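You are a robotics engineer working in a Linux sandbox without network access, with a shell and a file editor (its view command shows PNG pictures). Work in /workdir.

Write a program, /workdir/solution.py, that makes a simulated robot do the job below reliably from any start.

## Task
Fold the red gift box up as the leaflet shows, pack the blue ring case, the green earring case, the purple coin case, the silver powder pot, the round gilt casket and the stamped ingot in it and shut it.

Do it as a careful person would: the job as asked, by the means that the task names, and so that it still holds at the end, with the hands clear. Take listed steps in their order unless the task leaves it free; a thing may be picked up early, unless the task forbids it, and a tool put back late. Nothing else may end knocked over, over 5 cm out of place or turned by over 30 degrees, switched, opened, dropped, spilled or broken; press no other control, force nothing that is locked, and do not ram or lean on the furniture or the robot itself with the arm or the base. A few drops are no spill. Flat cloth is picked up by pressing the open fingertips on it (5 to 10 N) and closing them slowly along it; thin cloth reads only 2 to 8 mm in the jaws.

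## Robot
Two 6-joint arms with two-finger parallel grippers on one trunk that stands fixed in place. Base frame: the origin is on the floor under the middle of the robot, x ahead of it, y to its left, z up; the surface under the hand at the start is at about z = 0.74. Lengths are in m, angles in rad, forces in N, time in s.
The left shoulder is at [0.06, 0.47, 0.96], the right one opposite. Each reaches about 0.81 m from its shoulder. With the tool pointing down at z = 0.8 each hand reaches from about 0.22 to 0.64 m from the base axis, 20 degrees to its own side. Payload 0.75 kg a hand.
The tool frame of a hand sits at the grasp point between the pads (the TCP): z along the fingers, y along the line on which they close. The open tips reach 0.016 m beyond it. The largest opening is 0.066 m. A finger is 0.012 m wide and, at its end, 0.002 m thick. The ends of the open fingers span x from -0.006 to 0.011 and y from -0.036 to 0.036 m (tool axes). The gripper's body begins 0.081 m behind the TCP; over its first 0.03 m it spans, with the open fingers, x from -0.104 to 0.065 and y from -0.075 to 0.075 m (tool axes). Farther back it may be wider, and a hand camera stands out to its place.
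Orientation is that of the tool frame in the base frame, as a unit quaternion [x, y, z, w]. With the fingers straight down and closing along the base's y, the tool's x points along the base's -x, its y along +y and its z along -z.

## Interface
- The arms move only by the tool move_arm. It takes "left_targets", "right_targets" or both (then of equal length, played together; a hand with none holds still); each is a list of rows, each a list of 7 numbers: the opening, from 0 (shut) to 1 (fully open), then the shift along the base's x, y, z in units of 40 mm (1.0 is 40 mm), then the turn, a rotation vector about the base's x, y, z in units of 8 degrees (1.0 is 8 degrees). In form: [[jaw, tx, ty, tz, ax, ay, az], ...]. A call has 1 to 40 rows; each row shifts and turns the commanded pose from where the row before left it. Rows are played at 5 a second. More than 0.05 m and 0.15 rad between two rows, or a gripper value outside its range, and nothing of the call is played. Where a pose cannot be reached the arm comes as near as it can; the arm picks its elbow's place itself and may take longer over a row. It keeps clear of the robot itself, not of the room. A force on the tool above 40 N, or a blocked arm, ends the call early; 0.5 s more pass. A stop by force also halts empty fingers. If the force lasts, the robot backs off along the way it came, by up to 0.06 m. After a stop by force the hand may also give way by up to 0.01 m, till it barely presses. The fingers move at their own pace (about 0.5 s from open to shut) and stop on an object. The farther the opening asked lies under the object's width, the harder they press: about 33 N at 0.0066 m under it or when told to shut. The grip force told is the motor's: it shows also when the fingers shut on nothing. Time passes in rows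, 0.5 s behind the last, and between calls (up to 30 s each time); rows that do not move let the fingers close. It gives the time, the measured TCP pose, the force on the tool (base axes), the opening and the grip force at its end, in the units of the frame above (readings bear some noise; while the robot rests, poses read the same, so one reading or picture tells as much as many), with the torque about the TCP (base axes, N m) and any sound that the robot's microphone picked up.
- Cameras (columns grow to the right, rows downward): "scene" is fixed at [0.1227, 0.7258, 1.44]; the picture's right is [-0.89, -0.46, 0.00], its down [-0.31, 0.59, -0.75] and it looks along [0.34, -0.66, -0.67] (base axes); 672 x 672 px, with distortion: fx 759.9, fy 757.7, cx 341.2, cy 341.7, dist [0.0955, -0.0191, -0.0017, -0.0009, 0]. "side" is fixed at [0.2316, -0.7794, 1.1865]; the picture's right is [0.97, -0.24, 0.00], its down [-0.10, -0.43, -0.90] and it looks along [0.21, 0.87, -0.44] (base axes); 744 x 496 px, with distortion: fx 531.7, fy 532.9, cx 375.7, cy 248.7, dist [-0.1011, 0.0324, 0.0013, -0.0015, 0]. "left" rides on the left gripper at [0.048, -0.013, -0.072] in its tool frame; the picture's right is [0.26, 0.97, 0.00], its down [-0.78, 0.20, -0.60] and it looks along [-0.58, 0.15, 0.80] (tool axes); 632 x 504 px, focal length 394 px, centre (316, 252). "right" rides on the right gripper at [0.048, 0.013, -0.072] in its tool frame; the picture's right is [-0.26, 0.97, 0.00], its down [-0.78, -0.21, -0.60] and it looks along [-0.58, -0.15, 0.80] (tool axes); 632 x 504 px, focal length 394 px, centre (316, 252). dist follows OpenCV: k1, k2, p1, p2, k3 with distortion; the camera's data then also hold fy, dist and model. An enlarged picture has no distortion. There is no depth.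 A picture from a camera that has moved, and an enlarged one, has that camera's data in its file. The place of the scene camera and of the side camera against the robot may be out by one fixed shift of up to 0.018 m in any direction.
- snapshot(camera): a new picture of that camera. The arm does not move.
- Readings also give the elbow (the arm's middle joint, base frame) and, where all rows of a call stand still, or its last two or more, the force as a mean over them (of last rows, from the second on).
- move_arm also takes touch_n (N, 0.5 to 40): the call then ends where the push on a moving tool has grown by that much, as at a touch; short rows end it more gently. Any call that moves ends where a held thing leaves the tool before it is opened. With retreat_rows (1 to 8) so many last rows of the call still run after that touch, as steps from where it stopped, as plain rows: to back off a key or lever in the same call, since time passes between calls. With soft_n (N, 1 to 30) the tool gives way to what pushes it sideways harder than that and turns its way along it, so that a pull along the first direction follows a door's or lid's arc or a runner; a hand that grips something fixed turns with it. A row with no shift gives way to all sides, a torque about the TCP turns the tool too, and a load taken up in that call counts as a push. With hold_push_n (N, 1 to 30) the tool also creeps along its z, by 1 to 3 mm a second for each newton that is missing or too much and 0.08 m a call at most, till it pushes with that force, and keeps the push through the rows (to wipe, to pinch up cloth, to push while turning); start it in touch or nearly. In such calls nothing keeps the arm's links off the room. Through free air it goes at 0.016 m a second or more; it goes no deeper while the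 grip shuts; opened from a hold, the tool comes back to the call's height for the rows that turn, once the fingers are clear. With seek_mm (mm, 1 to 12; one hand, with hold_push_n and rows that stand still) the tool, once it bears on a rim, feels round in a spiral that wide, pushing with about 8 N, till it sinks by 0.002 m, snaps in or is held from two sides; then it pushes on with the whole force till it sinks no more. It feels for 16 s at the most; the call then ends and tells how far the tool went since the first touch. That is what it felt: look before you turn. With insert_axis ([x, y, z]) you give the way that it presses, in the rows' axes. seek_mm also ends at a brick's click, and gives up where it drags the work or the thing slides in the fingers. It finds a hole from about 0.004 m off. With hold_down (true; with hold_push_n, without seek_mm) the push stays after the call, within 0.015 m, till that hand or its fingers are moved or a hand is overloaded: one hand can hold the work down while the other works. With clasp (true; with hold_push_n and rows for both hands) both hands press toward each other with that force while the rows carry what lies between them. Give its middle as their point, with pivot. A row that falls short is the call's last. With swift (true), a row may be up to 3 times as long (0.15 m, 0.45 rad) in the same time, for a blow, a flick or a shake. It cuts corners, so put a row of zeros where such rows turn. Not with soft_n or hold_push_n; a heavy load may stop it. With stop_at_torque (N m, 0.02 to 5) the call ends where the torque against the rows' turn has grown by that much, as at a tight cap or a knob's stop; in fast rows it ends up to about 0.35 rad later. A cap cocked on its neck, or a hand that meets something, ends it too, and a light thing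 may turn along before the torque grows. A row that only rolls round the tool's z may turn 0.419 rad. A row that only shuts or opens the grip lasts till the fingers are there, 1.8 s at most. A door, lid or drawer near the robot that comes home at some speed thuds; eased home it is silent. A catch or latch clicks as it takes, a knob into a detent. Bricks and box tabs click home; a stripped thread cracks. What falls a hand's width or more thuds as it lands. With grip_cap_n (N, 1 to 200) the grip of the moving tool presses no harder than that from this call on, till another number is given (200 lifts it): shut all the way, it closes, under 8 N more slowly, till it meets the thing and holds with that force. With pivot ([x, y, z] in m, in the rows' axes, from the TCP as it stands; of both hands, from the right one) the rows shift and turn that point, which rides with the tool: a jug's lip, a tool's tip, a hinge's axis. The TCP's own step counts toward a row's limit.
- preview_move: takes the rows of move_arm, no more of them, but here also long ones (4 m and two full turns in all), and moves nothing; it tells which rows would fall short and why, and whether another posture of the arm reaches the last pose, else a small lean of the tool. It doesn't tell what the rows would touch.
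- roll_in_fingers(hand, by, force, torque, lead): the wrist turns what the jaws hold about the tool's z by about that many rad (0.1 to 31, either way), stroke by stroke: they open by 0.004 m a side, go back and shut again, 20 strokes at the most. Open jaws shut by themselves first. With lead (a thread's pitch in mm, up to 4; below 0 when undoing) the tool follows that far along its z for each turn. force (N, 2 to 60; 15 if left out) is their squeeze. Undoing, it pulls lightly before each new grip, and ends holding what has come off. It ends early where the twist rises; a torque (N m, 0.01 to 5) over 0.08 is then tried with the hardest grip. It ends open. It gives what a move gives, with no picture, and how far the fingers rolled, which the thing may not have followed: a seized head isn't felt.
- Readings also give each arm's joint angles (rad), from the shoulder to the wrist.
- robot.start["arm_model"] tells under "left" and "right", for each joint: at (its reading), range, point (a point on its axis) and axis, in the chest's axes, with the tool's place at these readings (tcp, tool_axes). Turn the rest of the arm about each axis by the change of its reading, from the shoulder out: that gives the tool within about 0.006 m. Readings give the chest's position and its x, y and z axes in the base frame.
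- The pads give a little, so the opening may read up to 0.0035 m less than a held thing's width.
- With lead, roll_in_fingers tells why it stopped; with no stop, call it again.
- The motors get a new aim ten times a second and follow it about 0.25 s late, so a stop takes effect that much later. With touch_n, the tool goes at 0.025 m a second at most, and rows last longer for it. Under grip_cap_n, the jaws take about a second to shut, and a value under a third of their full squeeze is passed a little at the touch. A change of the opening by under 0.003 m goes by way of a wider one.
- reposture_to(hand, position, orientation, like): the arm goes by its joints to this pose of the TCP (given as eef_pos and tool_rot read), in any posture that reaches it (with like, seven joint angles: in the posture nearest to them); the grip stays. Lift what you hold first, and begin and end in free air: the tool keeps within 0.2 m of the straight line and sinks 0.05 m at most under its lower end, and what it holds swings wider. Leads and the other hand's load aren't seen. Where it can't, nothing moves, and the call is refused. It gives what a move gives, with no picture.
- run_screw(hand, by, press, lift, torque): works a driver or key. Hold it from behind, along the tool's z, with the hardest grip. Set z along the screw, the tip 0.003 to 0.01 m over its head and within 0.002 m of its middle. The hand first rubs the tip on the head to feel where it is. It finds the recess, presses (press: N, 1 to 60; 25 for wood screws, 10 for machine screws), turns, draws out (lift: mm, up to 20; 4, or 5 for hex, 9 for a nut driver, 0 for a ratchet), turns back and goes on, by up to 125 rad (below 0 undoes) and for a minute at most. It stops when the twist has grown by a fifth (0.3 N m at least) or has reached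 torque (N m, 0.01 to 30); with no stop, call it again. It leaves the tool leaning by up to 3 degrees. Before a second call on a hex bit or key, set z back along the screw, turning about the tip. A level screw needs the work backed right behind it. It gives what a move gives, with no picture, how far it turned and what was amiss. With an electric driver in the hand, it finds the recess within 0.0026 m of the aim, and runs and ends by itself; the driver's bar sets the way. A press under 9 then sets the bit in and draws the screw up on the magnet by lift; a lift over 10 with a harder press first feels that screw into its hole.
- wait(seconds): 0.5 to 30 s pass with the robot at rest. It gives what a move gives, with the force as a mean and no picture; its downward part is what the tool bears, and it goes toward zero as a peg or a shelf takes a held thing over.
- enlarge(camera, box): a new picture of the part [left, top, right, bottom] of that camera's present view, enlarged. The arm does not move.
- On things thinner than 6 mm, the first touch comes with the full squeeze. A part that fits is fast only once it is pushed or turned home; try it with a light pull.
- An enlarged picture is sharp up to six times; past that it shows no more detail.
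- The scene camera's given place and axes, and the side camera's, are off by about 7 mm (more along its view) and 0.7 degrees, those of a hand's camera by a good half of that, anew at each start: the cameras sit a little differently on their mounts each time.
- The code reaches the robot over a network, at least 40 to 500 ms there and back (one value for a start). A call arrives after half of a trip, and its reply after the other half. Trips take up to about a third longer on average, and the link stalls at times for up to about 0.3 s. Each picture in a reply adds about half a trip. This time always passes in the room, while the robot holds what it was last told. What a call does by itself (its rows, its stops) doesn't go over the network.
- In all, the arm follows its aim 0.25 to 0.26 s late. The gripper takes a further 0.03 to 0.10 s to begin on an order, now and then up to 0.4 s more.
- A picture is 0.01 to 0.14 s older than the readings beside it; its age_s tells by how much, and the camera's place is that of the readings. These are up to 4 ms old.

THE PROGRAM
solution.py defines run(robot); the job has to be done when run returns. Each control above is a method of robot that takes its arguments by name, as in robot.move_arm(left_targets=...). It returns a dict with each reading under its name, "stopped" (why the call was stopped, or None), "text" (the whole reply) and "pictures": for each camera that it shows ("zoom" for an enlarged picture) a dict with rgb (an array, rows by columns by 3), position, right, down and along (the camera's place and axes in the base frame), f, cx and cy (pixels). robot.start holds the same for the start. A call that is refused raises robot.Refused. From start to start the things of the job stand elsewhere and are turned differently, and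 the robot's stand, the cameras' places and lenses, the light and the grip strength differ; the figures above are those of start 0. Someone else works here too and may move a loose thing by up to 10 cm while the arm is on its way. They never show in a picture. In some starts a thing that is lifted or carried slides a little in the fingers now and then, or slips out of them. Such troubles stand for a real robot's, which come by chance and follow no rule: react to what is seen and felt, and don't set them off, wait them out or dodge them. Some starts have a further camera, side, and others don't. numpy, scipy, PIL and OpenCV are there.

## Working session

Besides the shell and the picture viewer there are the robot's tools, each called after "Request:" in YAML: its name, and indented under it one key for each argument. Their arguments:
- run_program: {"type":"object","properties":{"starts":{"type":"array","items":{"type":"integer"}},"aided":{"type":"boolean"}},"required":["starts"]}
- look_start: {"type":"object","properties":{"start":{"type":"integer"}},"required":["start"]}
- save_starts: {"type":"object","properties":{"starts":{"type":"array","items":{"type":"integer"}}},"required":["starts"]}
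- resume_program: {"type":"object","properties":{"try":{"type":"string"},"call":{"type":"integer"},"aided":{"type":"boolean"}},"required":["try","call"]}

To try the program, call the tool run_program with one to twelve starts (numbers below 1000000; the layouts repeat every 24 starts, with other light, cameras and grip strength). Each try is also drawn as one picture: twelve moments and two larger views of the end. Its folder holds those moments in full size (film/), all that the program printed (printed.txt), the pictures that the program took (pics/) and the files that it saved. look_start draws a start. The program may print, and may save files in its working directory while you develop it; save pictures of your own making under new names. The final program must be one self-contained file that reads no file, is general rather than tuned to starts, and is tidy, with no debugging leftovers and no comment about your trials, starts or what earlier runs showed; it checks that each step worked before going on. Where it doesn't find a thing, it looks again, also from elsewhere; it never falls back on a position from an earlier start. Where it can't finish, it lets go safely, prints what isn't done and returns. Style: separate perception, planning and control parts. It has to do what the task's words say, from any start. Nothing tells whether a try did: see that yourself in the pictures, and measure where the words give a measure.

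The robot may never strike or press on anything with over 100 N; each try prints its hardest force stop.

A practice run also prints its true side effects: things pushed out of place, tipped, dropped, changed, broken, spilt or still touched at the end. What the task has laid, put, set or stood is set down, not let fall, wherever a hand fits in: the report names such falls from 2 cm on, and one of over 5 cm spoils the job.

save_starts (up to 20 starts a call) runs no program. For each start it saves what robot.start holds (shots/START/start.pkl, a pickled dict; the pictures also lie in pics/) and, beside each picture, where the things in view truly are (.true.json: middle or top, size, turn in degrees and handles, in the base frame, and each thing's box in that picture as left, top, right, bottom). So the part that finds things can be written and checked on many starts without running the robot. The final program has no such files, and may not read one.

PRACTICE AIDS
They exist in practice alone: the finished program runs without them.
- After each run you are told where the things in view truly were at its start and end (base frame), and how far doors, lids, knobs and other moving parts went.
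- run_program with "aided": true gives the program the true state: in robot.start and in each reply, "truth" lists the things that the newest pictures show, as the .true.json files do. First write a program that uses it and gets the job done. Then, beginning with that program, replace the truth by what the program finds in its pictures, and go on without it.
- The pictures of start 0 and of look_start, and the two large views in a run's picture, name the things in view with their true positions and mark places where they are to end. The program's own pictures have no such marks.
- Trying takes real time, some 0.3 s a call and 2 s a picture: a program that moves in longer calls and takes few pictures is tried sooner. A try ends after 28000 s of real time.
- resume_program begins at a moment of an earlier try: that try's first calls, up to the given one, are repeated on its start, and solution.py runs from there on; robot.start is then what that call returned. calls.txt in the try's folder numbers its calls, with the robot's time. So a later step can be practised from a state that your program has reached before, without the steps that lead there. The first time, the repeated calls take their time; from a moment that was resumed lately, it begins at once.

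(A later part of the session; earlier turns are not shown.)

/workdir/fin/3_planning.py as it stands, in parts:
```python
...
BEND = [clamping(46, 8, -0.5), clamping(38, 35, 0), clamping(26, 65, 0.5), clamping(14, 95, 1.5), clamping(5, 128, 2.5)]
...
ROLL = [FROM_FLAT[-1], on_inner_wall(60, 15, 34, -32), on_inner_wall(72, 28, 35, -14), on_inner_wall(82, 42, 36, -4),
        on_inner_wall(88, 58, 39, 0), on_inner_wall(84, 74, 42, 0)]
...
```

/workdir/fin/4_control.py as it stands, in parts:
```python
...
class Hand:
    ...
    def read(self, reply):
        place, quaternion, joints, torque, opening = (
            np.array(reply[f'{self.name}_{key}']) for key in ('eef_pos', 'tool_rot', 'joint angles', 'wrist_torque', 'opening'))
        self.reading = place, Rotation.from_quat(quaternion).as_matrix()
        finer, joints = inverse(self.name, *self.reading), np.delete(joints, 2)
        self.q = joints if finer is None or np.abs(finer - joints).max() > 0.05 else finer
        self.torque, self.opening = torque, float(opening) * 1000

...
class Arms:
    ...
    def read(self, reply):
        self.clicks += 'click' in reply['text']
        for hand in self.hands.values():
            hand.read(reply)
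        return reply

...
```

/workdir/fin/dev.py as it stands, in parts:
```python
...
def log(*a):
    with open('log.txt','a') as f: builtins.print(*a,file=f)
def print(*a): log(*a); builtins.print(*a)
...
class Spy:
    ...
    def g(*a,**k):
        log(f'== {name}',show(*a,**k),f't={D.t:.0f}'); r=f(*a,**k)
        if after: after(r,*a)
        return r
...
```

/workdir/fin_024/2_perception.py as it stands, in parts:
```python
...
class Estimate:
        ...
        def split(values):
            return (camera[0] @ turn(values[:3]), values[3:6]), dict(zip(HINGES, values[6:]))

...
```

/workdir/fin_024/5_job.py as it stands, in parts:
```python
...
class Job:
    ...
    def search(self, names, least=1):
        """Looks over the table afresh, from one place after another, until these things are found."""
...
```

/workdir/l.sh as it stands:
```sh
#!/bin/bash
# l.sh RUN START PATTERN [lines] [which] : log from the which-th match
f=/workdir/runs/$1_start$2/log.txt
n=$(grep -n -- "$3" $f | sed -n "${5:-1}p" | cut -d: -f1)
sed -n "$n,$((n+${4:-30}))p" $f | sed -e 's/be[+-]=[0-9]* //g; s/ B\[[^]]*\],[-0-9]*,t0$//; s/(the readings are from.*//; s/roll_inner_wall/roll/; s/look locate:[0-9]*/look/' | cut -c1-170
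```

```bash
cd /workdir; ./l.sh 025 4 "== bend_top" 75 | grep -v "bend_top:\|face_front\| l at" | sed -e 's/fe[+-]=[0-9]* //g' | cut -c1-150; grep -c click runs/025*/log.txt; grep -h "TEXT" runs/025*/log.txt | sed 's/.*TEXT//; s/row [0-9]*//' | cut -c1-70 | sort | uniq -c
```

```text
== bend_top  t=704
#311 look r ok 66/70 m0,1 60/63 1.3s B[0.4123 -0.0562 1.7] front=17 top=55 inner=19 s+=87 s-=86 | inner=16 s-=86 s+=87 top=60
== roll  t=748
#313 roll:1852 r at[-0 -85 27] e[-0.3 0.2 0.1] F[-8 -3 3] o65.3 | front=17 inner=16 top=60
#314 roll:1853 r at[-2 -82 35] e[-2.3 -0.2 -2.6] F[9 4 -8] o65.4 | front=26 inner=16 top=60
#315 roll:1853 r at[-1 -81 44] e[-0.8 -2.7 -2.6] F[8 5 -10] o65.8 | front=36 inner=16 top=60
#316 roll:1853 r at[0 -77 53] e[0.3 -2.6 -2.6] F[7 2 -9] o66.1 | front=48 inner=16 top=60
#317 roll:1853 r at[0 -69 61] e[0.2 -2.3 -0.7] F[-10 -6 -1] o66.1 | front=62 inner=16 top=60 B[0.417 -0.056 0.742],2,t1
#318 roll:1853 r at[4 -60 69] e[4.2 -0.4 3.2] F[-6 -7 3] o66.1 | front=81 inner=16 top=60
#319 roll:1853 r at[4 -53 69] e[4.5 -1.9 2.3] F[-8 -8 4] o66.0 | front=91 inner=16 top=59
#320 roll:1853 r at[4 -52 64] e[3.7 -0.7 1.7] F[2 -4 -4] o61.3 | front=91 inner=16 top=59
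#321 roll:1853 r at[-2 -51 56] e[-2.2 0.1 -1.5] F[1 -5 -5] o55.7 | front=91 inner=16 top=59
#322 roll:1853 r at[-1 -51 52] e[-1.0 -0.5 -0.6] F[-3 -8 3] o50.5 | front=91 inner=16 top=59
#323 roll:1853 r at[-1 -51 48] e[-1.0 -0.9 -0.1] F[-10 -11 3] o48.4 | front=91 inner=19 top=59
#324 roll:1853 r at[-1 -51 45] e[-0.8 -0.6 0.3] F[-11 -12 6] o46.8 | front=91 inner=21 top=66
#325 roll:1853 r at[-0 -51 41] e[-0.1 -1.5 0.1] F[-13 -15 5] o44.7 | front=91 inner=26 top=71
#326 roll:1853 r at[1 -51 38] e[1.0 -1.0 2.4] F[-14 -16 8] o43.2 | front=91 inner=32 top=73
#327 roll:1853 r at[3 -52 32] e[2.8 -1.0 3.1] F[-11 -16 9] o40.7 | front=91 inner=40 top=76
#328 roll:1853 r at[4 -54 25] e[4.1 -1.6 1.3] F[-9 -13 8] o35.8 | front=90 inner=34 top=95
#329   TEXT stopped in row 2 (right hand): the held thing left the tool; the commanded pose is now the measured one
#330 roll:1853 r at[4 -56 20] e[4.1 -1.3 2.4] F[-4 -10 -0] o32.2 | front=90 inner=42 top=98
#331 roll:1853 r at[5 -59 19] e[4.9 -1.1 8.1] F[1 -2 8] o26.0 | front=90 inner=50 top=98
== squeeze_front  t=779
#332 squeeze_front:1833 r at[6 -62 19] e[5.7 3.0 9.2] F[9 9 2] o19.4 | front=89 inner=63 top=96
#333 squeeze_front:1838 r at[6 -61 24] e[5.8 -0.7 13.6] F[-14 -14 5] o19.7 | back=2 front=89 inner=63 top=96 B[0.419 -0.055 0.744],3,t2
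#334 squeeze_front:1838 r at[6 -62 23] e[6.4 -1.0 11.3] F[-13 -13 6] o20.3 | back=2 front=89 inner=66 top=94 B[0.419 -0.055 0.743],3,t2
#335 squeeze_front:1838 r at[6 -63 20] e[6.5 -2.8 10.0] F[8 4 2] o17.4 | front=89 inner=77 top=86
#336 squeeze_front:1838 r at[6 -63 20] e[6.5 -2.8 11.1] F[5 1 4] o15.9 | front=89 inner=80 top=84
#337 squeeze_front:1838 r at[7 -64 20] e[7.0 -3.8 11.5] F[-1 -6 19] o14.1 | front=89 inner=91 top=77
#338 squeeze_front:1838 r at[7 -64 20] e[7.1 -0.7 9.9] F[-16 -17 14] o14.1 | front=89 inner=92 top=77
#339 squeeze_front:1838 r at[7 -64 19] e[7.3 -0.2 8.4] F[-13 -14 6] o14.7 | front=91 inner=96 top=73
#340 squeeze_front:1838 r at[7 -64 19] e[7.2 -0.4 7.8] F[-9 -12 6] o14.8 | front=91 inner=97 top=73
#341 squeeze_front:1838 r at[7 -67 19] e[7.3 -3.5 9.0] F[10 5 1] o8.5 | front=90 inner=110 top=70
#342 squeeze_front:1838 r at[7 -66 19] e[7.3 -3.0 9.4] F[9 3 6] o9.1 | front=90 inner=110 top=70
#343 squeeze_front:1838 r at[7 -66 18] e[7.4 -2.7 9.5] F[7 0 14] o9.9 | front=90 inner=110 top=70
#344 squeeze_front:1838 r at[7 -66 18] e[7.2 -0.8 8.6] F[-6 -9 6] o8.6 | front=90 inner=103 top=78
#345   TEXT heard: click, click
#345 squeeze_front:1838 r at[7 -67 19] e[6.6 -1.2 8.3] F[-6 -8 2] o8.8 | front=90 inner=100 top=81
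#346 squeeze_front:1838 r at[6 -67 20] e[6.3 -1.3 9.3] F[-6 -9 2] o9.0 | front=90 inner=99 top=81 B[0.419 -0.054 0.743],2,t1
#347 squeeze_front:1840 r at[6 -67 19] e[6.1 -1.3 10.8] F[-7 -10 4] o9.4 | front=90 inner=98 top=82 B[0.419 -0.055 0.742],2,t1
#348 squeeze_front:1842 r at[6 -68 18] e[-0.4 -0.5 -1.1] F[-3 -3 5] o10.0 | front=90 inner=98 top=82
#349 zoom | front=90 inner=98 top=82
#350 roll:1856 r at[10 -58 122] e[4.3 3.5 7.3] F[1 1 -5] o65.8 | front=89 inner=97 s+=89 top=82
#351 zoom | front=89 inner=97 s+=89 top=82
#353 park:1510 r at[-87 -299 223] e[4.3 2.0 13.1] F[8 4 0] o65.8 | front=89 inner=97 top=82
#357 look r ok 123/144 m0,2 62/71 2.1s B[0.4143 -0.0572 2.2] front=90 top=61 inner=60 s+=88 s-=89 | front=89 inner=97 s-=89 top=82
#359 look l ok 162/192 m0,1 0.6s B[0.4155 -0.0567 2.1] front=91 top=64 inner=60 s+=87 s-=89 | front=89 s-=89 top=82
runs/025_start1/log.txt:1
runs/025_start10/log.txt:1
runs/025_start12/log.txt:2
runs/025_start13/log.txt:1
runs/025_start18/log.txt:2
runs/025_start20/log.txt:2
runs/025_start23/log.txt:2
runs/025_start3/log.txt:1
runs/025_start4/log.txt:2
runs/025_start6/log.txt:2
runs/025_start7/log.txt:1
runs/025_start9/log.txt:2
      7  heard: click, click
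      4  stopped in  (left hand): the force on the tool passed its limit at 40
      1  stopped in  (left hand): the force on the tool passed its limit at 41
     13  stopped in  (left hand): the held thing left the tool; the commanded 
      2  stopped in  (right hand): the force on the tool passed its limit at 4
     36  stopped in  (right hand): the held thing left the tool; the commanded
```

```bash
cd /workdir && cat > sq.py <<'EOF'
import sys,re,glob
for d in sorted(glob.glob(f'runs/{sys.argv[1]}_start*'),key=lambda s:int(s.split('start')[1])):
    if len(sys.argv)>2 and d.split('start')[1] not in sys.argv[2:]: continue
    L=open(d+'/log.txt').read().split('\n'); print(d[5:]); out=''; on=False; n=0
    def a(l):
        t=l.split('|')[-1]; g=lambda k:(re.search(r'(?<![a-z])'+k+r'=(-?\d+)',t) or [0,'-'])[1]
        return f"{g('front')}/{g('top')}/{g('inner')}"
    prev=''
    for l in L:
        if l.startswith('== bend_top'): out+='\n  BEND'
        if l.startswith('== roll'): out+=f'\n  ROLL from {a(prev)}'
        if l.startswith('== squeeze'): out+=f' pre {a(prev)} :'; n+=1
        if 'click, ' in l or 'heard: click' in l: out+=' CLICK'
        if 'squeeze_front:' in l:
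            m=re.search(r'at\[\S+ (\S+) (\S+)\].* o(\S+)',l); s=f' {a(l)[3:]}z{m[2]}o{float(m[3]):.0f}'
            if not out.endswith(s): out+=s
        if 'roll_inner_wall:' in l and 'squeeze' in prev+'' : pass
        if 'BLOCKED' in l: out+=' BLK('+l.split()[1]+')'
        if '|' in l and 'top=' in l.split('|')[-1]: prev=l
        if n>=int(3) or 'CLICK' in out and l.startswith('== ') and 'squeeze' not in l: break
    print(out[1:] if out.startswith('\n') else out)
EOF
python3 sq.py 025 3 6 7 9 12 13 18 20 23 | cut -c1-420
```

```text
025_start3
 BLK(wrap:1705)
  BEND
  ROLL from -/58/15 pre 83/60/65 : 45/83z10o38 13/119z8o34 12/120z9o33 17/115z7o34 19/109z9o36 20/106z10o38 18/113z8o34 15/119z9o32 14/120z10o33 19/114z7o33 19/110z8o36 20/107z9o37 17/115z9o34 15/120z11o32 12/124z9o31 18/117z6o32 19/112z8o35 21/108z9o37 18/118z6o32 12/126z9o30 9/129z11o30 16/122z5o32
  ROLL from -/31/- pre 90/52/101 : 63/117z15o8 67/113z17o8 69/111z15o10 69/111z14o10
  ROLL from -/40/- pre 90/56/95 :
025_start6
  BEND
  ROLL from -/58/20 pre 85/63/73 : 61/78z3o35 64/75z12o35 63/76z13o35 62/76z5o35 57/76z6o38 56/75z7o40 53/83z9o37 54/87z11o34 54/88z13o33 54/88z5o33 51/86z6o37 50/84z7o38 48/90z13o36 49/95z10o31 49/95z14o31 49/95z4o32 47/92z6o34 47/90z7o36 43/98z12o33 47/98z12o30 44/101z14o30 43/101z7o32
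  ROLL from -/47/- pre 90/77/78 : 71/103z15o12 69/108z20o10 69/109z16o10 71/109z13o8 71/109z13o9 70/110z13o10 78/102z13o9 CLICK 80/100z17o9 80/100z15o9 80/100z14o10 80/100z13o10
  ROLL from 90/80/-
025_start7
 BLK(prise:1684)
  BEND
  BEND
  BEND
  BEND
  ROLL from -/2/83 pre 71/2/82 : 3/94z8o34 -/86z12o34 -/86z5o34 -/86z7o34 -/85z7o34 -/85z14o34 -/85z11o34 -/85z12o34 -/86z7o34 -/85z7o34 -/84z14o34 -/84z12o34 -/84z12o33 -/84z6o33 -/84z7o33 -2/84z7o33 -2/84z12o33 -2/84z11o33 -2/84z12o33 2/78z5o33
  ROLL from -/2/79 pre 90/13/134 : 43/127z18o13 56/123z20o8 58/121z21o8 59/120z19o9 59/120z17o9
025_start9
 BLK(wrap:1705) BLK(wrap:1705)
  BEND
  ROLL from -/61/14 pre 90/98/52 : 97/61z17o21 97/61z22o21 91/67z17o22 77/90z18o16 75/96z18o14 75/96z17o14 75/96z16o14 72/99z16o14 71/99z16o15 71/109z16o9 71/109z16o10 79/101z15o8 CLICK 81/100z15o9 82/99z14o10
  ROLL from 89/82/-
025_start12
  BEND
  ROLL from -/60/16 pre 90/98/58 : 72/109z12o8 78/103z12o9 CLICK 80/101z11o10 80/100z11o11
  ROLL from 90/80/-
025_start13
  BEND
  ROLL from -/54/14 pre 88/52/94 : 43/115z2o23 42/116z9o23 42/115z10o23 42/116z2o23 37/122z2o22 37/123z1o22 37/124z14o22 38/122z13o22 38/121z13o22 36/122z2o22 35/125z3o21 36/126z5o21 36/125z14o21 36/123z11o21 36/123z13o22 36/124z2o21 35/126z5o21 35/127z5o20 67/113z13o9 67/113z10o9 67/113z9o9 67/113z2o10
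  ROLL from -/48/- pre 89/65/90 : 70/110z15o8 71/109z20o8 72/108z14o9 72/108z14o10
  ROLL from 90/71/107 pre 90/73/106 :
025_start18
 BLK(prise:1684)
  BEND
  ROLL from -/58/19 pre 90/97/55 : 84/82z18o17 78/88z22o16 76/91z18o17 71/110z16o8 70/110z16o9 78/102z15o9 CLICK 81/100z15o9 82/99z14o10
  ROLL from -/82/98
025_start20
  BEND
  ROLL from -/56/13 pre 89/97/60 : 70/110z16o8 75/106z19o8 CLICK 79/101z16o9 80/101z15o10
  ROLL from 90/79/-
025_start23
  BEND
  ROLL from -/62/13 pre 90/92/65 : 71/109z11o8 78/103z10o9 CLICK 80/101z11o10 80/100z10o10
  ROLL from 90/80/-
```

```bash
cd /workdir && for s in 6 13 10; do n=$(grep -n "== roll" runs/025_start$s/log.txt | head -1 | cut -d: -f1); sed -n "$((n-1)),+21p" runs/025_start$s/log.txt | sed -e 's/be[+-]=[0-9]* //g; s/roll_inner_wall:[0-9]* r//; s/ B\[[^]]*\],[-0-9]*,t0$//; s/look locate:[0-9]*//' | awk 'NR==1||NR>7' | cut -c1-160; done
```

```text
#286  r ok 87/92 m0,0 69/74 1.3s B[0.4068 -0.0581 1.6] front=13 top=56 inner=19 s+=86 fe+=87 s-=86 fe-=87 | inner=20 s-=86 s+=87 top=58
#293  at[3 -60 68] e[3.1 -0.7 2.0] F[-7 -7 3] o66.0 | front=76 inner=20 fe-=88 fe+=88 top=58 B[0.404 -0.061 0.743],1,t1
#294  at[4 -53 66] e[4.0 -1.8 -0.6] F[-7 -7 2] o66.0 | front=88 inner=20 fe-=91 fe+=89 top=58
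#295  at[4 -52 63] e[3.7 -0.8 0.6] F[1 -3 -6] o60.8 | front=88 inner=20 fe-=90 fe+=89 top=57
#296  at[-2 -50 58] e[-2.4 1.1 0.5] F[-2 -4 -6] o55.8 | front=90 inner=20 fe-=93 fe+=91 top=57
#297  at[-0 -50 53] e[-0.3 0.6 0.7] F[-8 -7 4] o50.5 | front=91 inner=20 fe-=94 fe+=92 top=57
#298  at[-0 -50 50] e[-0.2 0.3 1.8] F[-7 -9 5] o47.8 | front=91 inner=20 fe-=94 fe+=92 top=58
#299  at[1 -50 44] e[0.6 0.1 -0.3] F[-7 -8 5] o46.7 | front=91 inner=24 fe-=94 fe+=93 top=66
#300  at[-0 -51 39] e[-0.4 -2.1 -1.3] F[-7 -10 4] o51.1 | front=81 inner=27 fe-=89 fe+=89 top=59
#301  at[-0 -52 37] e[-0.4 -1.7 2.4] F[-12 -14 8] o50.0 | front=81 inner=31 fe-=89 fe+=89 top=60
#302  at[-0 -48 36] e[-0.2 3.1 6.6] F[-13 -15 16] o49.9 | front=87 inner=31 fe-=89 fe+=89 top=59
#303  at[-0 -51 22] e[-0.4 2.2 -1.5] F[-10 -12 12] o47.1 | front=84 inner=40 fe-=89 fe+=89 top=71
#304  at[-0 -51 18] e[-0.3 3.3 0.4] F[-4 -4 12] o45.1 | front=84 inner=48 fe-=89 fe+=89 top=70
#305  at[-1 -54 5] e[-0.9 3.6 -5.4] F[6 6 3] o37.1 | front=85 inner=73 fe-=89 fe+=89 top=63
== squeeze_front  t=705
#306 squeeze_front:1833 r at[-7 -58 3] e[-6.7 6.5 -6.4] F[13 15 -14] o34.6 | front=86 inner=78 fe-=89 fe+=89 top=61
#300  r ok 93/93 m0,1 70/70 1.0s B[0.4093 -0.0544 0.8] front=19 top=49 inner=18 s+=86 fe+=88 s-=84 fe-=86 | inner=14 s-=85 s+=86 top=54
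#307  at[6 -63 68] e[6.0 -3.4 2.7] F[-7 -8 3] o66.2 | back=2 front=74 inner=14 fe-=87 fe+=88 top=54 B[0.411 -0.056 0.744],1,t2
#308  at[5 -54 68] e[5.4 -2.9 1.4] F[-5 -8 2] o66.2 | front=88 inner=14 fe-=91 fe+=89 top=54 B[0.411 -0.056 0.742],1,t1
#309  at[3 -51 64] e[2.6 -0.0 1.3] F[2 -4 -5] o61.4 | front=91 inner=14 fe-=95 fe+=93 top=53
#310  at[-2 -51 57] e[-1.9 0.2 -0.6] F[2 -4 -6] o55.6 | front=91 inner=14 fe-=95 fe+=93 top=53
#311  at[-1 -51 52] e[-0.6 -0.5 -0.6] F[-9 -12 6] o50.5 | front=91 inner=14 fe-=95 fe+=94 top=53
#312  at[-0 -51 49] e[-0.0 -0.4 0.7] F[-9 -11 4] o48.1 | front=91 inner=20 fe-=96 fe+=99 top=56
#313  at[0 -50 45] e[0.3 0.1 0.6] F[-8 -12 4] o46.6 | front=91 inner=23 fe-=96 fe+=99 top=63
#314  at[-1 -50 40] e[-1.5 -1.2 -0.8] F[-10 -16 6] o51.5 | front=83 inner=31 fe-=90 fe+=89 top=55
#315  at[-1 -51 38] e[-1.2 -0.7 2.8] F[-13 -17 12] o50.3 | front=83 inner=36 fe-=90 fe+=89 top=56
#316  at[-1 -47 36] e[-1.1 3.7 6.5] F[-14 -18 19] o50.4 | front=88 inner=36 fe-=91 fe+=89 top=55
#317  at[-1 -50 22] e[-1.2 2.6 -0.8] F[-9 -10 13] o47.4 | front=85 inner=44 fe-=89 fe+=89 top=68
#318  at[-2 -51 16] e[-1.6 3.4 -1.1] F[-8 -9 8] o44.1 | front=85 inner=58 fe-=89 fe+=89 top=63
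#319  at[-4 -58 2] e[-4.0 -0.2 -9.3] F[4 6 0] o31.4 | front=88 inner=94 fe-=89 fe+=89 top=52
== squeeze_front  t=848
#320 squeeze_front:1833 r at[-6 -63 2] e[-6.1 1.9 -7.8] F[12 16 -13] o22.8 | front=89 inner=115 fe-=90 fe+=90 top=43
#297  r ok 64/64 m0,2 64/64 1.5s B[0.4117 -0.0523 2.0] front=19 top=49 inner=19 s+=86 fe+=87 s-=86 fe-=86 | inner=13 s-=86 s+=86 top=55
#304  at[5 -61 70] e[5.2 -1.2 3.9] F[-6 -7 4] o65.8 | back=2 front=77 inner=13 fe-=88 fe+=88 top=55 B[0.410 -0.056 0.743],2,t1
#305  at[5 -53 68] e[5.0 -1.8 0.6] F[-8 -9 3] o65.8 | front=90 inner=13 fe-=92 fe+=91 top=54
#306  at[3 -52 63] e[2.5 -0.3 0.6] F[3 -4 -6] o61.6 | front=90 inner=13 fe-=92 fe+=92 top=54
#307  at[-4 -51 56] e[-3.6 0.8 -1.1] F[1 -5 -6] o56.1 | front=91 inner=13 fe-=93 fe+=92 top=54
#308  at[-3 -51 52] e[-2.8 -0.2 -0.2] F[-9 -10 4] o50.9 | front=91 inner=14 fe-=93 fe+=93 top=54
#309  at[-0 -51 48] e[-0.4 -0.3 0.3] F[-11 -12 3] o47.8 | front=91 inner=19 fe-=94 fe+=93 top=59
#310  at[-0 -49 45] e[-0.2 0.6 1.0] F[-12 -11 3] o47.8 | front=91 inner=22 fe-=94 fe+=94 top=64
#311  at[1 -49 41] e[0.9 -0.4 0.7] F[-12 -14 6] o45.4 | front=91 inner=26 fe-=94 fe+=94 top=70
#312  at[2 -51 38] e[2.0 -0.5 3.0] F[-10 -12 7] o42.8 | front=91 inner=29 fe-=95 fe+=94 top=76
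#313  at[3 -51 32] e[3.0 -0.5 2.7] F[-8 -10 5] o40.0 | front=91 inner=33 fe-=94 fe+=94 top=84
#314  at[-3 -53 21] e[-3.0 0.1 -2.7] F[-7 -11 7] o46.9 | front=81 inner=35 fe-=89 fe+=89 top=72
#315  at[-3 -53 20] e[-2.8 1.5 2.9] F[-13 -13 10] o45.8 | front=80 inner=39 fe-=89 fe+=89 top=70
#316  at[-2 -53 12] e[-2.3 4.9 1.4] F[-2 -2 14] o43.5 | front=82 inner=51 fe-=89 fe+=89 top=68
== squeeze_front  t=762
#317 squeeze_front:1833 r at[-4 -57 11] e[-3.5 8.0 1.0] F[6 11 -2] o37.4 | front=80 inner=97 fe-=89 fe+=89 top=28
```

```bash
cd /workdir && grep -h "item round" runs/025*/log.txt | cut -c1-90; ./l.sh 025 1 "== shift_thing" 60 | cut -c1-140 | tail -32; ./l.sh 025 4 "pack round" 30 | cut -c1-140
```

```text
   item round gilt casket [0.387 -0.237] 0 q0.58 err[8 3] yaw47
   item round gilt casket [0.607 -0.271] 0 q0.77 err[-1 5] yaw-162
   item round gilt casket [0.608 -0.271] 0 q0.71 err[0 5] yaw-162
   item round gilt casket [0.701 -0.325] 0 q0.75 err[-6 1] yaw128
   item round gilt casket [0.703 -0.325] 0 q0.75 err[-4 1] yaw128
   item round gilt casket [0.703 -0.325] 0 q0.75 err[-4 1] yaw128
   item round gilt casket [0.546 -0.297] 0 q0.67 err[-4 4] yaw54
   item round gilt casket [0.547 -0.299] 0 q0.65 err[-3 2] yaw54
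   item round gilt casket [0.664 -0.326] 0 q0.72 err[-1 0] yaw-113
   item round gilt casket [0.664 -0.325] 0 q0.74 err[-1 1] yaw-113
   item round gilt casket [0.521 -0.257] 0 q0.80 err[2 5] yaw-26
   item round gilt casket [0.522 -0.256] 0 q0.79 err[3 6] yaw-26
   item round gilt casket [0.416 -0.469] 0 q0.57 err[0 3] yaw180
   item round gilt casket [0.415 -0.469] 0 q0.58 err[-1 3] yaw180
   item round gilt casket [0.475 -0.402] 0 q0.71 err[-7 0] yaw-148
   item round gilt casket [0.477 -0.401] 0 q0.71 err[-5 1] yaw-148
   item round gilt casket [0.476 -0.401] 0 q0.62 err[-6 1] yaw-148
   item round gilt casket [0.476 -0.401] 0 q0.59 err[-6 1] yaw-148
   item round gilt casket [0.478 -0.401] 0 q0.73 err[-4 1] yaw-148
   item round gilt casket [0.476 -0.401] 0 q0.60 err[-6 1] yaw-148
   item round gilt casket [0.478 -0.401] 0 q0.72 err[-4 1] yaw-148
   item round gilt casket [0.564 -0.211] 0 q0.78 err[4 1] yaw-21
   item round gilt casket [0.564 -0.210] 0 q0.79 err[4 2] yaw-21
   item round gilt casket [0.568 -0.295] 0 q0.73 err[-3 -6] yaw-100
   item round gilt casket [0.567 -0.295] 0 q0.67 err[-4 -6] yaw-100
== shift_thing green earring case left [0.324 0.222 0.740] c357 l0 g66.0 -> [0.340 0.410 0.740] c90 true[0.320 0.223 0.749] yaw86.0 t=62
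#28 shift_thing:2001 l at[-178 200 4] e[-2.0 0.1 -1.6] F[2 -0 6] o30.9 | 
#29 shift_thing:2003 l at[-176 198 35] e[-0.0 -1.1 -1.2] F[-2 0 -7] o30.9 | 
#31 shift_thing:2006 l at[-179 389 5] e[-2.2 0.7 -0.7] F[2 -1 2] o30.9 | 
#32 shift_thing:2013 l at[-178 390 66] e[0.8 1.4 0.3] F[-1 -1 -7] o40.0 | 
   arrived True [0.334 0.409 0.749]
== find_again ('round gilt casket', array([ 0.387, -0.237])) t=85
== find_again ('round gilt casket', array([ 0.383, -0.241])) t=94
== find_again ('round gilt casket', array([ 0.384, -0.24 ])) t=103
== find_again ('round gilt casket', array([ 0.384, -0.24 ])) t=112
== find_again ('round gilt casket', array([ 0.383, -0.24 ])) t=121
Stopped: the round gilt casket cannot be got hold of. Not done: fold the side walls up; fold the ears in; fold the front wall and lock its t
== withdraw  t=129
#56 withdraw:2189 l at[-188 340 269] e[1.0 -0.1 0.5] F[1 -0 -5] o65.9 | 
#58 withdraw:2189 r at[-75 -254 109] e[3.0 3.3 1.9] F[2 1 -6] o66.1 | 
#61 zoom | 
== end t=158 clicks 0 | 
== pack round gilt casket t=1489
== find_again ('round gilt casket', array([ 0.477, -0.401])) t=1498
== search 1 t=1506
   item stamped ingot [0.331 -0.331] 27 q0.76 err[-5 -1] yaw29
   item blue ring case [0.460 0.021] 90 q1.00 err[-3 -1] yaw-89
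   item green earring case [0.410 0.029] 90 q1.00 err[-1 -0] yaw-89
   item purple coin case [0.460 -0.028] 270 q1.00 err[-2 -1] yaw-90
   item silver powder pot [0.359 0.020] 91 q1.00 err[1 -1] yaw-99
   item round gilt casket [0.476 -0.401] 0 q0.62 err[-6 1] yaw-148
== find_again ('round gilt casket', array([ 0.476, -0.401])) t=1520
== search 1 t=1529
   item stamped ingot [0.331 -0.331] 27 q0.76 err[-5 -1] yaw29
   item blue ring case [0.460 0.021] 90 q1.00 err[-3 -1] yaw-89
   item green earring case [0.410 0.029] 90 q1.00 err[-1 -0] yaw-89
   item purple coin case [0.460 -0.028] 270 q1.00 err[-2 -1] yaw-90
   item silver powder pot [0.359 0.020] 91 q1.00 err[1 -1] yaw-99
   item round gilt casket [0.476 -0.401] 0 q0.59 err[-6 1] yaw-148
== find_again ('round gilt casket', array([ 0.476, -0.401])) t=1543
== search 1 t=1552
   item stamped ingot [0.331 -0.331] 27 q0.76 err[-5 -1] yaw29
   item blue ring case [0.460 0.021] 90 q1.00 err[-3 -1] yaw-89
   item green earring case [0.410 0.029] 90 q1.00 err[-1 -0] yaw-89
   item purple coin case [0.460 -0.028] 270 q1.00 err[-2 -1] yaw-90
   item silver powder pot [0.359 0.020] 91 q1.00 err[1 -1] yaw-99
   item round gilt casket [0.478 -0.401] 0 q0.73 err[-4 1] yaw-148
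== find_again ('round gilt casket', array([ 0.478, -0.401])) t=1580
== search 1 t=1588
#739 search:2077 r at[-106 -298 229] e[5.3 -3.6 -0.8] F[-7 -5 -2] o65.9 | front=89 fe-=90 w-=86 flap=95 w+=96 top=89
   item stamped ingot [0.331 -0.331] 27 q0.76 err[-5 -1] yaw29
   item blue ring case [0.460 0.021] 90 q1.00 err[-3 -1] yaw-89
   item green earring case [0.410 0.029] 90 q1.00 err[-1 -0] yaw-89
```

```bash
cd /workdir && sed -n '/^Sighting/,$p' fin/2_perception.py; grep -n "ITEMS = " -A9 fin/1_models.py
```

```text
Sighting = namedtuple('Sighting', 'name at yaw quality')


class TableView:
    """A picture's colours as tints against the wood of the table."""

    def __init__(self, view, camera):
        self.view, self.camera = view, camera
        logs = np.log(cv2.GaussianBlur(view.rgb.astype(np.float32), (0, 0), 0.8) + 4)
        colour = np.dstack([logs[..., 0] - logs[..., 1], logs[..., 2] - logs[..., 1], logs[..., 1]])
        self.glare = view.rgb[..., 0] >= 253
        woody = (np.abs(colour[..., 0] - 0.12) < 0.15) & (np.abs(colour[..., 1] + 0.33) < 0.2) & ~view.blind & ~self.glare
        ground = plane_grid(np.arange(0.3, 0.75, 0.004), np.arange(-0.5, 0.55, 0.004), TABLE)
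        samples, seen = view.flat(np.dstack([colour, woody]), ground, camera)
        samples = samples[seen & (samples[..., 3] > 0.99)]
        colour = colour - (np.median(samples[:, :3], 0) if len(samples) > 50 else [0.12, -0.28, 5.15])
        self.tint, self.shade = colour[..., :2], colour[..., 2]
        self.wood = (np.linalg.norm(self.tint, axis=-1) < 0.085) & (self.shade > -0.6) | self.glare & (self.tint[..., 0] < 0.2)

    def likeness(self, kind):
        """For each pixel: 1 where it has the thing's colour, -1 where it has not, 0 where that cannot be told."""
        size = np.linalg.norm(kind.tint)
        along = self.tint @ kind.tint / size
        fits = np.abs(self.tint @ [-kind.tint[1], kind.tint[0]]) / size < 0.06 + 0.4 * along
        pale = size < 0.3
        if pale:
            fits &= (self.shade > -0.6) & (along < 0.5) & ~self.view.blind
        like = np.where(fits, np.clip(4 * along / size - 2, -1, 1), -1)
        hidden = self.view.blind & (like < 0) & (self.shade < -0.8)
        return np.where(hidden | self.glare & pale, 0, like).astype(np.float32)

    def fit(self, name, like, near, floor):
        """The best place of a thing's silhouette within 2 cm of near. The work is done on a millimetre grid."""
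        kind, reach, half = ITEMS[name], 20, 45
        steps = np.arange(-reach - half, reach + half + 1) / 1000
        middle = np.r_[near, floor + kind.height / 2000]
        layers, seen = self.view.flat(np.dstack([like, self.wood | self.view.red]),
                                      plane_grid(near[0] + steps, near[1] + steps, middle[2]), self.camera)
        evidence, ground = layers[..., 0] * seen, layers[..., 1] * seen
        eye, rise, fits = self.camera[1] - middle, kind.height * 0.00038, []
        for yaw in np.radians([0] if kind.round else np.arange(0, 90 if kind.length == kind.width else 180, 3)):
            corners = [eye[:2] + (footprint(kind, yaw, -0.9) - eye[:2]) * eye[2] / (eye[2] - z) for z in (-rise, rise)]
            shape = filled((2 * half + 1,) * 2, [np.vstack(corners)[:, ::-1] * 1000 + half])
            scores = cv2.GaussianBlur(cv2.matchTemplate(evidence, shape, cv2.TM_CCORR), (0, 0), 0.8) / shape.sum()
            fits.append((scores.max(), np.unravel_index(scores.argmax(), scores.shape), yaw, shape))
        score, (i, j), yaw, shape = max(fits, key=lambda f: f[0])
        window = np.s_[i:i + 2 * half + 1, j:j + 2 * half + 1]
        rim = cv2.dilate(shape, cv2.getStructuringElement(cv2.MORPH_ELLIPSE, (17, 17))) > shape
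        spill = np.clip(evidence[window][rim], 0, 1).sum() / shape.sum()
        quality = score - spill - max(0, 0.6 - ground[window][rim].mean())
        return Sighting(name, near + (np.array([i, j]) - reach) / 1000, yaw, quality)

    def find(self, name, near=(0.53, 0.04), reach=(0.29, 0.62), floor=TABLE):
        """The likeliest sighting of a thing within reach of near, or None."""
        kind = ITEMS[name]
        like = self.likeness(kind)
        xs, ys = (np.arange(middle - span, middle + span, 0.003) for middle, span in zip(near, reach))
        grid = plane_grid(xs, ys, floor + kind.height / 2000)
        evidence = np.prod(self.view.flat(np.clip(like, 0, 1), grid, self.camera), axis=0).astype(np.float32)
        blobs = cv2.GaussianBlur(evidence, (0, 0), 3.5) - cv2.GaussianBlur(evidence, (0, 0), 11)
        steep = np.linalg.norm(grid[..., :2] - self.camera[1][:2], axis=-1) < 1.6 * (self.camera[1][2] - TABLE)
        peaks = np.argwhere((blobs == cv2.dilate(blobs, np.ones((13, 13)))) & (blobs > 0.25) & steep)
        twins = [other for other in ITEMS if ITEMS[other].tint == kind.tint]
        found = [max((self.fit(twin, like, grid[i, j, :2], floor) for twin in twins), key=lambda s: s.quality)
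                 for i, j in sorted(peaks, key=lambda peak: -blobs[tuple(peak)])[:4]]
        return max((s for s in found if s.name == name and s.quality > 0.55), key=lambda s: s.quality, default=None)

    def cover(self, name, at, floor):
        """The share of a thing's place that shows something other than red card."""
        kind = ITEMS[name]
        offsets = np.linspace(-1, 1, 9) * kind.width / 3000
        grid = plane_grid(at[0] + offsets, at[1] + offsets, floor + kind.height / 1000)
        values, seen = self.view.flat(self.view.evidence(), grid, self.camera)
        return np.sum(seen & (values < 0)) / max(1, np.sum(seen & (values != 0)))

    def step_up(self, ground):
        """For a grid on the table's plane: how much it looks like an edge with wood beyond it, in +x."""
        colour, seen = self.view.flat(np.dstack([self.view.rgb, self.view.red]), ground, self.camera)
        logs, seen = np.log(colour[..., :3] + 8), seen & (colour[..., 3] < 0.1)
        near, far = logs[:-6], logs[6:]
        wood = (far[..., 0] - far[..., 2] > 0.12) & (far[..., 1] > np.log(75))
        return np.pad(np.clip((far - near) @ [2, 0.5, -1.5], 0, 0.6) * wood * seen[:-6] * seen[6:], ((3, 3), (0, 0)))


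class Table:
    """What is known of the table: its near edge, where it is bare, and where the things to pack lie."""
    CELL = 0.005
    GRID = plane_grid(np.arange(0.2, 0.85, CELL), np.arange(-0.6, 0.65, CELL), TABLE)

    def __init__(self):
        self.items = {}
        self.votes = np.zeros(self.GRID.shape[:2])
        self.strip = plane_grid(np.arange(0.235, 0.385, 0.001), np.arange(-0.46, 0.46, 0.004), TABLE)
        self.steps = np.zeros(len(self.strip))

    @property
    def edge(self):
        return self.strip[np.convolve(self.steps, np.ones(5), 'same').argmax(), 0, 0]

    def take(self, sight, names):
        """Takes in a picture, looking for these things."""
        self.steps += sight.step_up(self.strip).sum(1)
        wood = np.where(sight.view.blind | sight.glare, 0, np.where(sight.wood, 1, -0.5))
        self.votes += np.prod(sight.view.flat(wood, self.GRID, sight.camera), axis=0)
        for name in names:
            found = sight.find(name)
            if found is None:
                continue
            rivals = [s for s in self.items.values() if s.name == name or np.linalg.norm(s.at - found.at) < 0.025]
            if all(found.quality > s.quality for s in rivals):
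                self.items = {s.name: s for s in self.items.values() if all(s is not rival for rival in rivals)}
                self.items[name] = found

    def cells(self, points):
        """The grid's (row, column) under these points."""
        cells = np.round((points[:, :2] - self.GRID[0, 0, :2]) / self.CELL).astype(int)
        return tuple(np.clip(cells, 0, np.array(self.votes.shape) - 1).T)

    def room(self):
        """For each cell of the grid: how far the bare wood reaches round it."""
        bare = cv2.medianBlur((self.votes > 0).astype(np.uint8), 5) & (self.GRID[..., 0] > self.edge)
        return cv2.distanceTransform(bare, cv2.DIST_L2, 5) * self.CELL

    def clutter(self):
        """The cells at the back of the table where something wide stands, which may be tall."""
        return grown(~grown(self.room() > 0, 13), 15) & (self.GRID[..., 0] > 0.6)
287:ITEMS = {
288-    'blue ring case': Kind(38, 38, 20, False, (-0.33, 0.85)),
289-    'green earring case': Kind(46, 32, 18, False, (-0.80, -0.10)),
290-    'purple coin case': Kind(40, 40, 16, False, (0.40, 1.00)),
291-    'silver powder pot': Kind(40, 40, 20, True, (-0.08, 0.15)),
292-    'round gilt casket': Kind(37, 37, 20, True, (0.11, -0.69)),
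293-    'stamped ingot': Kind(50, 24, 16, False, (-0.08, 0.15)),
294-}
295-
296-
```

```bash
cd /workdir; wc -l fin/*.py; cat b.sh l.sh; cat x25.py
```

```text
   306 fin/1_models.py
   577 fin/2_perception.py
   412 fin/3_planning.py
   723 fin/4_control.py
   186 fin/5_job.py
    95 fin/dev.py
  2299 total
#!/bin/bash
# b.sh [dev [xN.py]] : builds solution.py from fin/
cd /workdir; cat fin/[1-5]_*.py > solution.py
if [ "$1" = dev ]; then cat fin/dev.py $2 >> solution.py; fi
python3 -c "import ast;ast.parse(open('solution.py').read())"; wc -l solution.py
#!/bin/bash
# l.sh RUN START PATTERN [lines] [which] : log from the which-th match
f=/workdir/runs/$1_start$2/log.txt
n=$(grep -n -- "$3" $f | sed -n "${5:-1}p" | cut -d: -f1)
sed -n "$n,$((n+${4:-30}))p" $f | sed -e 's/be[+-]=[0-9]* //g; s/ B\[[^]]*\],[-0-9]*,t0$//; s/(the readings are from.*//; s/roll_inner_wall/roll/; s/look locate:[0-9]*/look/' | cut -c1-170

def variant(k):
    Job.WING={1:(85,156),6:(85,156),10:(89,166),13:(85,156)}.get(k,(87,162))
    Job.FLAP={1:(84,154),3:(86,160),4:(93,170),6:(90,166),7:(84,154),9:(86,160),12:(82,150)}.get(k,(90,166))
    if k in (3,7,10,13,20): BEND[-1]=clamping(8,116,2.5)
def afterwards():
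    D.job.robot.wait(seconds=20); zoom(0,20,50,0.15)
_ff=Job.fold_front
def dev_ff(s):
    try: _ff(s)
    except Failed as e: print('FRONT FAILED',e); s.withdraw()
Job.fold_front=dev_ff
```

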